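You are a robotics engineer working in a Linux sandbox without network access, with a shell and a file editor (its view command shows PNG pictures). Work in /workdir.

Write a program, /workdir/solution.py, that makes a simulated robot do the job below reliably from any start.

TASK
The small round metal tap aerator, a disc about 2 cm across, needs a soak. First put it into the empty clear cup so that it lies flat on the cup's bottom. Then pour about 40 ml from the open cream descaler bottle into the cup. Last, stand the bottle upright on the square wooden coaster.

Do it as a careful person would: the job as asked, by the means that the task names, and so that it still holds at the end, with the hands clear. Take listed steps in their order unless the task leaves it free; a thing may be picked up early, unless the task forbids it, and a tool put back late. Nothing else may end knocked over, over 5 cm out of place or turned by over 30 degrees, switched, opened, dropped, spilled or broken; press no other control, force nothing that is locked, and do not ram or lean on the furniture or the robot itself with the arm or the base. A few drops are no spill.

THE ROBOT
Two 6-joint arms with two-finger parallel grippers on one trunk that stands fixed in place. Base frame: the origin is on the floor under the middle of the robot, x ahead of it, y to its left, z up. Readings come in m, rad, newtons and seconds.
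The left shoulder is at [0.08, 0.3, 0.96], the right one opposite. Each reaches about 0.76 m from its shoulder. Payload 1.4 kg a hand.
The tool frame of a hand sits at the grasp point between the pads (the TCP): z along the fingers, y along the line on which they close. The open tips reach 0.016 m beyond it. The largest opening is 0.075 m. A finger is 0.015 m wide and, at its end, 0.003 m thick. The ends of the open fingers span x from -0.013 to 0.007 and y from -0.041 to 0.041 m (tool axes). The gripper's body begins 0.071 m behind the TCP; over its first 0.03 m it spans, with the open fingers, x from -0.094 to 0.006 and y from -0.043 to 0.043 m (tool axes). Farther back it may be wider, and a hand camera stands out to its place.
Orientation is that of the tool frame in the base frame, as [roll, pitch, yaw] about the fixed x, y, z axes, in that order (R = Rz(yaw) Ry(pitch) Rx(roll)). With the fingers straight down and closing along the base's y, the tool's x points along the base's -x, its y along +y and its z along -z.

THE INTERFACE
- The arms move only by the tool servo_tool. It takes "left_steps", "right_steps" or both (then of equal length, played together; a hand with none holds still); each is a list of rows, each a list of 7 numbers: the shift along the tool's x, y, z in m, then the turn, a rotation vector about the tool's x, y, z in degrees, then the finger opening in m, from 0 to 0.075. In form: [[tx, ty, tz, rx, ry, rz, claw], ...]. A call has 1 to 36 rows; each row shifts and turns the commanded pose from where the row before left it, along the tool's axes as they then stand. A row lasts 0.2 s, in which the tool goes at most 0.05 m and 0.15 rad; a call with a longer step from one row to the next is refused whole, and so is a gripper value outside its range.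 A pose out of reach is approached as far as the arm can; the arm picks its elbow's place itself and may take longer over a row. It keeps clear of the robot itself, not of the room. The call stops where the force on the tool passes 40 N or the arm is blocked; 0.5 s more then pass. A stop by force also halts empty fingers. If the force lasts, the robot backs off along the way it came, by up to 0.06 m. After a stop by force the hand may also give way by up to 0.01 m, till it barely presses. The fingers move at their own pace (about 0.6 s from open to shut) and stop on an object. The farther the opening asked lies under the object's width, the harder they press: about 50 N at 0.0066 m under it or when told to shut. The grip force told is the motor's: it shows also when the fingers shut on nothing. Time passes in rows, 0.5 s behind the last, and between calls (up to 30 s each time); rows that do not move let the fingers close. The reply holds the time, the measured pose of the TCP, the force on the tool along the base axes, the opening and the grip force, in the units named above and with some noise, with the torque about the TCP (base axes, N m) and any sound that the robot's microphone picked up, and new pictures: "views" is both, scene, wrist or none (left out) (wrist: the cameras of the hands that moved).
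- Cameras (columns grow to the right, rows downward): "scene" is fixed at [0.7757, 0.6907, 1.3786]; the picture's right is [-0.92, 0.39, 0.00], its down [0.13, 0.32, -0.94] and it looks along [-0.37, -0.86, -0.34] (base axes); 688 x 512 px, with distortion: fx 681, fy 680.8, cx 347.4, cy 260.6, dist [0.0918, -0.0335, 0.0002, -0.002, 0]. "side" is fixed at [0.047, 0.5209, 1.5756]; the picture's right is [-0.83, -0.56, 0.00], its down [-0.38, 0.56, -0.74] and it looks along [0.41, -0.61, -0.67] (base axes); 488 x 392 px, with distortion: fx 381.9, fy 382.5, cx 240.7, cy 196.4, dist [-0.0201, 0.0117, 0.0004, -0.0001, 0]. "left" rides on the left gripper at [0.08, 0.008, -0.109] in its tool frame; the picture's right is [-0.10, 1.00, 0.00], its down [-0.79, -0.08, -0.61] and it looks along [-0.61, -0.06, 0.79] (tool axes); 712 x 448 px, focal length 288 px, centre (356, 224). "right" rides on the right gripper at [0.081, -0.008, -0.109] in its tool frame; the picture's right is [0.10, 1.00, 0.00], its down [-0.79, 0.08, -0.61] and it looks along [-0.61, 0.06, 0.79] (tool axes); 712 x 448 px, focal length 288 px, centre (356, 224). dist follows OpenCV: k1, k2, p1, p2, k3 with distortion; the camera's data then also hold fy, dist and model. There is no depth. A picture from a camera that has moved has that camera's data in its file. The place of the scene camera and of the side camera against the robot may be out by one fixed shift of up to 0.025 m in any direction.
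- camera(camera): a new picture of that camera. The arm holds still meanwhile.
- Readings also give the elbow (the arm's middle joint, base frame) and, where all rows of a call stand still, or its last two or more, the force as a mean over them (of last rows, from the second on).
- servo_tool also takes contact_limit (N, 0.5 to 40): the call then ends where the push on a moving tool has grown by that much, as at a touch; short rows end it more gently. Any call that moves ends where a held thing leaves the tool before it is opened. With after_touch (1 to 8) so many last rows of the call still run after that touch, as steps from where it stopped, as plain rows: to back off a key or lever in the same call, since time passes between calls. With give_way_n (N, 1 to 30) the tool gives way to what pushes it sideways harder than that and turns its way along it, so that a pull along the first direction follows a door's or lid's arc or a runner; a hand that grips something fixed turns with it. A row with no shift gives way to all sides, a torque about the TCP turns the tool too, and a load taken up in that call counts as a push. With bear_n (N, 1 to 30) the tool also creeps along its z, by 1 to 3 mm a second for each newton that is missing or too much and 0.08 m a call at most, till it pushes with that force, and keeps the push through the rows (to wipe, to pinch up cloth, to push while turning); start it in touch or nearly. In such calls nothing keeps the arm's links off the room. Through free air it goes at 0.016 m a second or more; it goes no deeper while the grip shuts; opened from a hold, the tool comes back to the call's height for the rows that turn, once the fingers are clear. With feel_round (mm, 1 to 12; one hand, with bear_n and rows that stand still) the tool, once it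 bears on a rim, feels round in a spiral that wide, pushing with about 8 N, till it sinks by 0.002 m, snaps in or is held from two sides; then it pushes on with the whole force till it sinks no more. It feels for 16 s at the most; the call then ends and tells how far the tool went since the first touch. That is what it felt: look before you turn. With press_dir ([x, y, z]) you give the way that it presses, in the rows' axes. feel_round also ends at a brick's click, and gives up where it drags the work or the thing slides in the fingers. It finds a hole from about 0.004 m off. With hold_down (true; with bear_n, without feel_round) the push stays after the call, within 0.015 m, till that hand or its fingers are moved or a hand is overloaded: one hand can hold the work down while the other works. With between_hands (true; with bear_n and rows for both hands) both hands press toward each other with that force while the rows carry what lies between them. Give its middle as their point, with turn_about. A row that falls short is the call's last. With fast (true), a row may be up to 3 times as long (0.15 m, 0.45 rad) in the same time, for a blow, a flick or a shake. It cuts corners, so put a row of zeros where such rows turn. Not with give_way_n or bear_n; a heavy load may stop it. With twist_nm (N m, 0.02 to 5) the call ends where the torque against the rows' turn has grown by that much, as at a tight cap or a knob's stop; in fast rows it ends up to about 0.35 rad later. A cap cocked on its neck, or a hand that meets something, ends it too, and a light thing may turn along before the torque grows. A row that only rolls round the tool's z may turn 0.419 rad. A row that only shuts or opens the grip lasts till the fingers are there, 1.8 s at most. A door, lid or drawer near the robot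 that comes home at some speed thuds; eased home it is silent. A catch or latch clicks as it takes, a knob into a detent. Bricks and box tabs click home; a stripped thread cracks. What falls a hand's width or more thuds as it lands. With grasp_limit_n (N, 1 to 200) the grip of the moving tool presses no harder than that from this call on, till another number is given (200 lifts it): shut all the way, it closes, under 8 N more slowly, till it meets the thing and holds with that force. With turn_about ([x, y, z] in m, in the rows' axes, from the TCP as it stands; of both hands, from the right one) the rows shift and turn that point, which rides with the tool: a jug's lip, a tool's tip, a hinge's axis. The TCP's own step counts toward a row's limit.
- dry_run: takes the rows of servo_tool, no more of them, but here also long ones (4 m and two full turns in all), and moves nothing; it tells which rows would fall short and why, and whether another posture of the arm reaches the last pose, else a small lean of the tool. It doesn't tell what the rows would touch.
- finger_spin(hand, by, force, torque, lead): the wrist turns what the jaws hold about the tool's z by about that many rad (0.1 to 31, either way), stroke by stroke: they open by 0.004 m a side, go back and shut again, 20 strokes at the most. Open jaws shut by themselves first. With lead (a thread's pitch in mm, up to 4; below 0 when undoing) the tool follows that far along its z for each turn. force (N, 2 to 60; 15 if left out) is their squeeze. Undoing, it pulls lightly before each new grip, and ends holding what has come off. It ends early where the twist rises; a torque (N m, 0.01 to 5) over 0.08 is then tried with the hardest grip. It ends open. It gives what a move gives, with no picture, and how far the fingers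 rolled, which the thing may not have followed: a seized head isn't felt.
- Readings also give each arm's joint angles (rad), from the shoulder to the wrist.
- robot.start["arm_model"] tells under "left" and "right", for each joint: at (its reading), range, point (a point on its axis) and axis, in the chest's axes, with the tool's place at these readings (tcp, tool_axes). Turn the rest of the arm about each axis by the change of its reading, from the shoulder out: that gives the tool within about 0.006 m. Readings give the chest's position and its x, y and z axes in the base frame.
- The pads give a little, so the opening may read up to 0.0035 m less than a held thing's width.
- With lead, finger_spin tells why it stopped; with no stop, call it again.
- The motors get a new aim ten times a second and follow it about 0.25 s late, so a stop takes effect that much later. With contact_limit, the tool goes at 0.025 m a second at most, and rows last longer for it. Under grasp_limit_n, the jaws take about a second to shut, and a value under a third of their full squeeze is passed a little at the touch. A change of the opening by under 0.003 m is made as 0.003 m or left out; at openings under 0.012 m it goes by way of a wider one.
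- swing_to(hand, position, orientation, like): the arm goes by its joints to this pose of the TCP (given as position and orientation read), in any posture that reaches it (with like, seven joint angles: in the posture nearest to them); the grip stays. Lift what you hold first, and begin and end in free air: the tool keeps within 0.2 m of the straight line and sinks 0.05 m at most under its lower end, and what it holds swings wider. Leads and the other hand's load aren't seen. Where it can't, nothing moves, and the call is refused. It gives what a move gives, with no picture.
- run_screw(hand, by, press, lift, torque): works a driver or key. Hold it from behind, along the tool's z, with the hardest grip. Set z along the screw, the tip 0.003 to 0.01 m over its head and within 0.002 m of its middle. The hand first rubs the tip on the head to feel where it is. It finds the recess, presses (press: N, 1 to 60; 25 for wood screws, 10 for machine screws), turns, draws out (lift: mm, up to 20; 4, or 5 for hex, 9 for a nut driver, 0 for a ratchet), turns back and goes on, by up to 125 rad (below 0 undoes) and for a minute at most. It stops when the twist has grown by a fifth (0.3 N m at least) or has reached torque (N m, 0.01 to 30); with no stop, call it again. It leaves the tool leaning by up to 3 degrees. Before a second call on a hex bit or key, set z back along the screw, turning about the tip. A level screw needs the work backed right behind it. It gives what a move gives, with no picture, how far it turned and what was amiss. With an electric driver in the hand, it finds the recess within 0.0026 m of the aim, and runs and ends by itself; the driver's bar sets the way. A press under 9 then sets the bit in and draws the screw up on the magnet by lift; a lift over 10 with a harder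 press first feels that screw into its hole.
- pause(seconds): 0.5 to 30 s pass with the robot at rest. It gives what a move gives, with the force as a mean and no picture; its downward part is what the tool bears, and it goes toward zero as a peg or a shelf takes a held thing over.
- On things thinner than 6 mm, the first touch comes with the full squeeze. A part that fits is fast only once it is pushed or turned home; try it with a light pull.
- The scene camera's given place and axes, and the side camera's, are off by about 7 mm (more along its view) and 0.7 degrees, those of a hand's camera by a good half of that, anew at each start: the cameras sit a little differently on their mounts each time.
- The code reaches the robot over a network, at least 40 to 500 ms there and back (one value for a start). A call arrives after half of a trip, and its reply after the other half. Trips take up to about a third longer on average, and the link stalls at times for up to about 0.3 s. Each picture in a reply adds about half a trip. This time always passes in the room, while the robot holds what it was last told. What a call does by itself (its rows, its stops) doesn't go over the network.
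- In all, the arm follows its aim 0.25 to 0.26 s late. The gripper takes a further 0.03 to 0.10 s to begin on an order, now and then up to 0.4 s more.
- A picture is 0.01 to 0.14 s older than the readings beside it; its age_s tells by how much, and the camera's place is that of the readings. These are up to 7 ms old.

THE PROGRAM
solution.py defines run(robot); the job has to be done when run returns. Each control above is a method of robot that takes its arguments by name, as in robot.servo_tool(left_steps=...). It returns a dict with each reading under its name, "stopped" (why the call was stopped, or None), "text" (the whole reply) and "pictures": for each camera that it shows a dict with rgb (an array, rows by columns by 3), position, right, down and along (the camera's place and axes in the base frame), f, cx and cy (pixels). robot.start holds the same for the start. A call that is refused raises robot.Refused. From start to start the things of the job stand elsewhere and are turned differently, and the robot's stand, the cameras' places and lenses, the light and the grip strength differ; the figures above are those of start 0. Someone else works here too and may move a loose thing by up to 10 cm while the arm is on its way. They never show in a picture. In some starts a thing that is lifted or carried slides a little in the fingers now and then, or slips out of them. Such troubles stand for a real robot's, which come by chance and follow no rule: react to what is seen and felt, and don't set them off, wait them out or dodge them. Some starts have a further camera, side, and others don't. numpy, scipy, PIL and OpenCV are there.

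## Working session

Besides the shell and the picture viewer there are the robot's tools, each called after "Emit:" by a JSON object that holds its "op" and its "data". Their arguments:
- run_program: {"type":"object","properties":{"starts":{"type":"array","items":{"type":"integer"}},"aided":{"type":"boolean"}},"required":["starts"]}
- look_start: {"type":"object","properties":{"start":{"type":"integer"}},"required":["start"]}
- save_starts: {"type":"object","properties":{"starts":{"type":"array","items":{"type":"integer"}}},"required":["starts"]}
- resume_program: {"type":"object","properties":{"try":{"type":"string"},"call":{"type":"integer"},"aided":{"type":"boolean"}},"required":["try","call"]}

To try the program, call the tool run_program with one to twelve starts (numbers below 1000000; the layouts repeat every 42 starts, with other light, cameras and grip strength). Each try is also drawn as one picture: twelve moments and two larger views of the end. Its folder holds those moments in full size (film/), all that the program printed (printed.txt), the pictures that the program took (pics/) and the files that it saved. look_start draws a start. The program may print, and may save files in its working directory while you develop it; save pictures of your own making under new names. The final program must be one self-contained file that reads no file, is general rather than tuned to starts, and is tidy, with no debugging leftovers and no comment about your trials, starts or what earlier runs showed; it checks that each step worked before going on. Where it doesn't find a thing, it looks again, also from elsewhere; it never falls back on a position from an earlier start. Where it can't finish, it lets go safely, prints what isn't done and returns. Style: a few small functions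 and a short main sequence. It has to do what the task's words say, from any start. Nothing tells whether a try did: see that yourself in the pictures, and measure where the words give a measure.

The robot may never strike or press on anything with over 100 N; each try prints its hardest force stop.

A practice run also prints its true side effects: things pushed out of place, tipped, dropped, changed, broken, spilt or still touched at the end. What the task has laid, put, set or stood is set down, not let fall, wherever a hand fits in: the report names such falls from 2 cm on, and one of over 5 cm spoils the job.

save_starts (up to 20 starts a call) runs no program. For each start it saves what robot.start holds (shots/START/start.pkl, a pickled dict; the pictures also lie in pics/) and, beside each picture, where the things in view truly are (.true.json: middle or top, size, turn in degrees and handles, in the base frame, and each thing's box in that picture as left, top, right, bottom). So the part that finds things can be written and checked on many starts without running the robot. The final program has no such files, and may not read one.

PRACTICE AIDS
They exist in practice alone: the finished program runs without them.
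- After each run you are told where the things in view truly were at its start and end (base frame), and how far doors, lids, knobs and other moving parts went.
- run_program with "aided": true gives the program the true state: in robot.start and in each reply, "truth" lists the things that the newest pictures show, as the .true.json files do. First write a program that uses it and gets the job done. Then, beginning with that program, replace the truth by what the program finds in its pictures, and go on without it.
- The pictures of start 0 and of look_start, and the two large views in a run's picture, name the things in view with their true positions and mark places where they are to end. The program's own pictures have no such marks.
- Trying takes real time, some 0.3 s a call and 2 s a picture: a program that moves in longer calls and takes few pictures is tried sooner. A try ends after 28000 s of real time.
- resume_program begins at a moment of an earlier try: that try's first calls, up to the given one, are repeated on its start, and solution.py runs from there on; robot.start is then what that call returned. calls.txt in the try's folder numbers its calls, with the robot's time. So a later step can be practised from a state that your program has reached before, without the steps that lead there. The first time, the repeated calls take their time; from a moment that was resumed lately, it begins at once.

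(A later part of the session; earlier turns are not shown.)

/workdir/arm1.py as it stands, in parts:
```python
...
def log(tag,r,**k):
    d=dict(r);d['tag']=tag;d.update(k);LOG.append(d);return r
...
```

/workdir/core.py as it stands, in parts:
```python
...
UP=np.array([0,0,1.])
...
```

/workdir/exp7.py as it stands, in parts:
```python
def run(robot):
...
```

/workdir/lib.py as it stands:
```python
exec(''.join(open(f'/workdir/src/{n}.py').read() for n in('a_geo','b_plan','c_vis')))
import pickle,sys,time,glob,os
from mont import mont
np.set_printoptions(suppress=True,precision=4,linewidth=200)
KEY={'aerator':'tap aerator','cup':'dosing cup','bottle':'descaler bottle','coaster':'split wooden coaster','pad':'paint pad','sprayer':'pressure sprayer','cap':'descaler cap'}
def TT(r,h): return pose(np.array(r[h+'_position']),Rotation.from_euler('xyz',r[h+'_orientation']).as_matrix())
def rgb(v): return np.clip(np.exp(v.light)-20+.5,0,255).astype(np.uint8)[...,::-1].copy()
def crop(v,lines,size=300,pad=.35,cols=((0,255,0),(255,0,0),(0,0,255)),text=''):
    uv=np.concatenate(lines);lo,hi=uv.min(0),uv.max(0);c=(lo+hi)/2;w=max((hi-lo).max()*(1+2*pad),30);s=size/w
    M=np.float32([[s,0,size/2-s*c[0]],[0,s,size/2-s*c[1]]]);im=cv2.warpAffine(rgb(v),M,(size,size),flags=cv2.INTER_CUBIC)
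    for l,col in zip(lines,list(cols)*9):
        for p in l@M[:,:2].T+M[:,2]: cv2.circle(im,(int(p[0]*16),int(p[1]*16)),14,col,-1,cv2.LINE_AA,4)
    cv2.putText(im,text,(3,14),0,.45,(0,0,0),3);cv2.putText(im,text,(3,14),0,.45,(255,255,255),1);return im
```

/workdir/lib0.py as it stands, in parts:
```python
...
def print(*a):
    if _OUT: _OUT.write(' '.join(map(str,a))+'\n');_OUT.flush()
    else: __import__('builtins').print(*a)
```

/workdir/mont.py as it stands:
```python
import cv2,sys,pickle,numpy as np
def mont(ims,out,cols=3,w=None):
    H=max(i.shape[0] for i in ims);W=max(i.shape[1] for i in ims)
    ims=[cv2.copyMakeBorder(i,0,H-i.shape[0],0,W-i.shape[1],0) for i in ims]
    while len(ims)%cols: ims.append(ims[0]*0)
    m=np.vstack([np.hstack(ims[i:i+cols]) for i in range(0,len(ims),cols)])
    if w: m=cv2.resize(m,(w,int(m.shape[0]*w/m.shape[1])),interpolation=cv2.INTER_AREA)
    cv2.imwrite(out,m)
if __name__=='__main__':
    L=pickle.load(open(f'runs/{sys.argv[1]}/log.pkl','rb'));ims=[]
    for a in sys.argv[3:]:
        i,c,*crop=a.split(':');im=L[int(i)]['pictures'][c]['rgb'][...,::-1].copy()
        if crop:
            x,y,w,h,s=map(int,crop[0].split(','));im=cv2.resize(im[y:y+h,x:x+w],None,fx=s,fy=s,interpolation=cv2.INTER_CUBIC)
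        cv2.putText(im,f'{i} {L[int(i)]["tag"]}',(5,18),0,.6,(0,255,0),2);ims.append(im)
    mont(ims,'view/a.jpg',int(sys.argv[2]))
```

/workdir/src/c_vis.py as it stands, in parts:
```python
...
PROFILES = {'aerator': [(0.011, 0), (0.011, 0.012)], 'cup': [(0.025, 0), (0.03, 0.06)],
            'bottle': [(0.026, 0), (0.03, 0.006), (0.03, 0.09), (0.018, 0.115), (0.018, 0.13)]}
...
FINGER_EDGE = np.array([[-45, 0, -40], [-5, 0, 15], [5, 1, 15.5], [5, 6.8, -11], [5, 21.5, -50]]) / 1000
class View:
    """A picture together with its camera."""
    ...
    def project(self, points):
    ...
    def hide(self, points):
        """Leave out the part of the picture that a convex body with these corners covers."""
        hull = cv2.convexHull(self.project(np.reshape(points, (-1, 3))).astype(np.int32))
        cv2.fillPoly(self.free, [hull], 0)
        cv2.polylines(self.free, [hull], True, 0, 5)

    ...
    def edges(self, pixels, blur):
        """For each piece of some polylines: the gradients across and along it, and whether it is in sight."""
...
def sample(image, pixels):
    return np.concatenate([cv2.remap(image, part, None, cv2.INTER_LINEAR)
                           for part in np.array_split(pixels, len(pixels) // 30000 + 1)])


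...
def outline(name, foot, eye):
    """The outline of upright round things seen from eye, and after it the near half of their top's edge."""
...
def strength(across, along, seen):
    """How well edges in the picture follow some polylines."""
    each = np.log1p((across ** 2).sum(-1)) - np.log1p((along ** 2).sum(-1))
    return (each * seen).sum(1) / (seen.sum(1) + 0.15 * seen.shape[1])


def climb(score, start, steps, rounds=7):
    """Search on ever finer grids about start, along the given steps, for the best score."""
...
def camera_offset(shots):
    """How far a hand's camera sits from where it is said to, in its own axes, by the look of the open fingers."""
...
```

View /workdir/view/a.jpg

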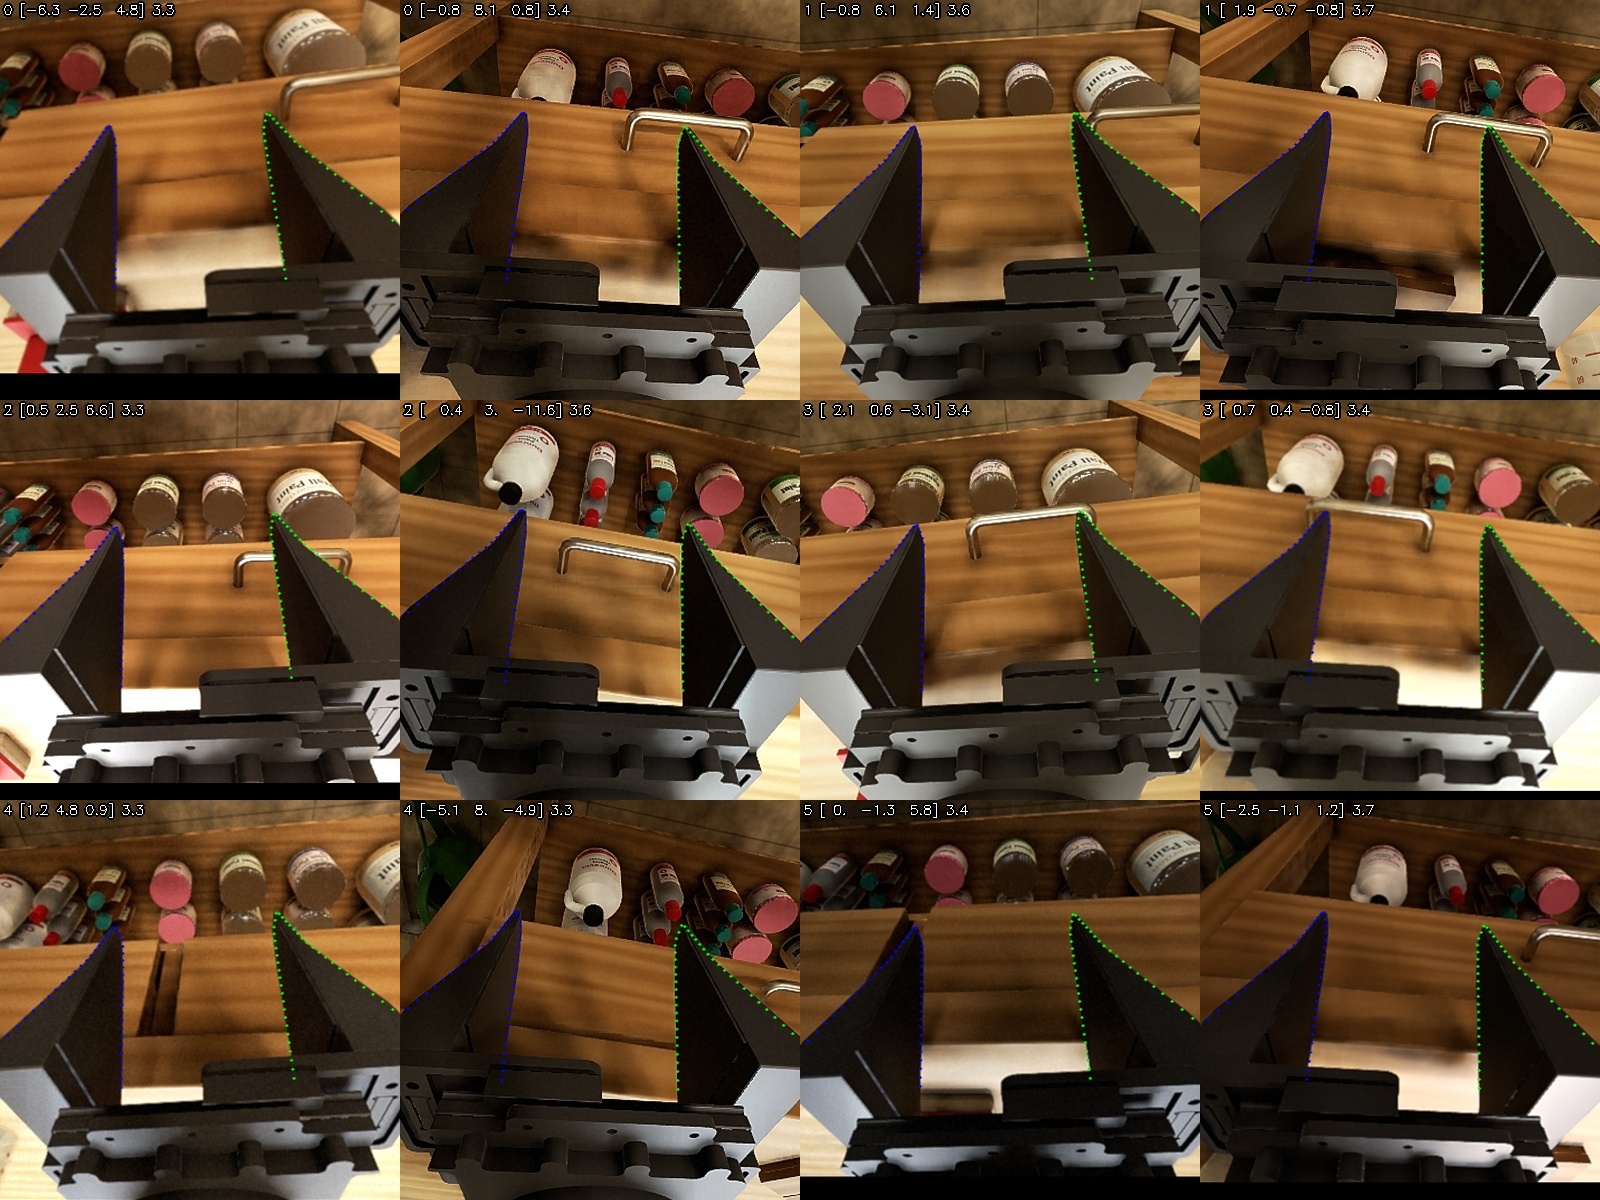

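```bash
cd /workdir && sed -i 's/FINGER_EDGE = .*/FINGER_EDGE = np.array([[-43.5, 0, -40], [-3.5, 0, 15], [6.5, 1, 15.5], [6.5, 6.8, -11], [6.5, 21.5, -50]]) \/ 1000/' src/c_vis.py && cat >> src/c_vis.py <<'E'


def hide_hand(view, T, opening):
    for flip in (1, -1):
        finger = (np.vstack([FINGER_EDGE, [[0.0065, 0.025, -0.07], [-0.09, 0, -0.06]]]) + [0, opening / 2, 0])
        view.hide(finger * [1, flip, 1] @ T[:3, :3].T + T[:3, 3])
    view.hide(np.array(list(product([0.008, -0.09], [-0.05, 0.05], [-0.062, -0.1]))) @ T[:3, :3].T + T[:3, 3])


def likeness(view, name, feet, blur):
    return strength(*view.edges(view.project(outline(name, feet, view.eye)), blur))


def fit(view, name, guess, reach=0.035):
    """Where near guess a close view shows the thing's foot, and how clearly."""
    ray = guess - view.eye
    pixel = np.linalg.norm(ray) / view.focal[0]
    across = np.cross(ray, UP)
    axes = np.array([v / np.linalg.norm(v) for v in (across, np.cross(across, ray), ray)])
    steps = axes * np.array([3 * pixel, 3 * pixel, 1.5 * pixel * np.linalg.norm(ray) / PROFILES[name][0][0]])[:, None]
    counts = (reach / np.linalg.norm(steps, axis=1)).astype(int) + 1
    tries = guess + np.array(list(product(*[range(-n, n + 1) for n in counts]))) @ steps
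    tries = tries[abs(tries[:, 2] - guess[2]) < 0.025]
    starts = tries[likeness(view, name, tries, 2).argsort()[-6:]]
    return max((climb(lambda feet: likeness(view, name, feet, 1), start, steps / 3) for start in starts),
               key=lambda found: found[1])
E
cat > t11.py <<'E'
from lib import *
ims=[]
for run in('003_start0','004_start0','008_start0','009_start0','010_start16'):
    f=glob.glob(f'runs/{run[:3]}*/log.pkl')
    if not f: continue
    s=int(f[0].split('start')[1].split('/')[0]);r0=pickle.load(open(f'shots/{s}/start.pkl','rb'))
    off={h:camera_offset([(View(r0['pictures'][h]),TT(r0,h))])[0] for h in('left','right')}
    L=pickle.load(open(f[0],'rb'));last={}
    for i,r in enumerate(L):
        if 'left_position' in r: last=r
        for h in('left','right'):
            if h not in r.get('pictures',{}) or (run[:3]=='009' and i>6): continue
            v=View(r['pictures'][h]);v.eye=v.eye+off[h]@v.axes;hide_hand(v,TT(last,h),last[h+'_gripper_width'])
            for n in('aerator','cup','bottle'):
                t=[t for t in r.get('truth',[]) if t['name']==KEY[n]]
                if not t or t[0]['tilt']%180>3: continue
                p=np.r_[t[0]['centre'][:2],t[0]['foot_top_z'][0]]
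                if np.linalg.norm(p-v.eye)>.29 or sample(v.free,v.project(outline(n,p[None],v.eye))).mean()<.4: continue
                t0=time.time();q,sc=fit(v,n,p)
                ims.append(crop(v,[v.project(outline(n,q[None],v.eye))[0]],225,text='%s %d %s %.1f'%(run[:3],i,((q-p)*1e3).round().astype(int),sc)))
print(len(ims),time.time()-t0);mont(ims[:49],'view/a.jpg',7)
E
time python3 t11.py
```

```text
55 0.20503020286560059
real	0m18.826s
user	0m17.363s
sys	0m2.030s
```

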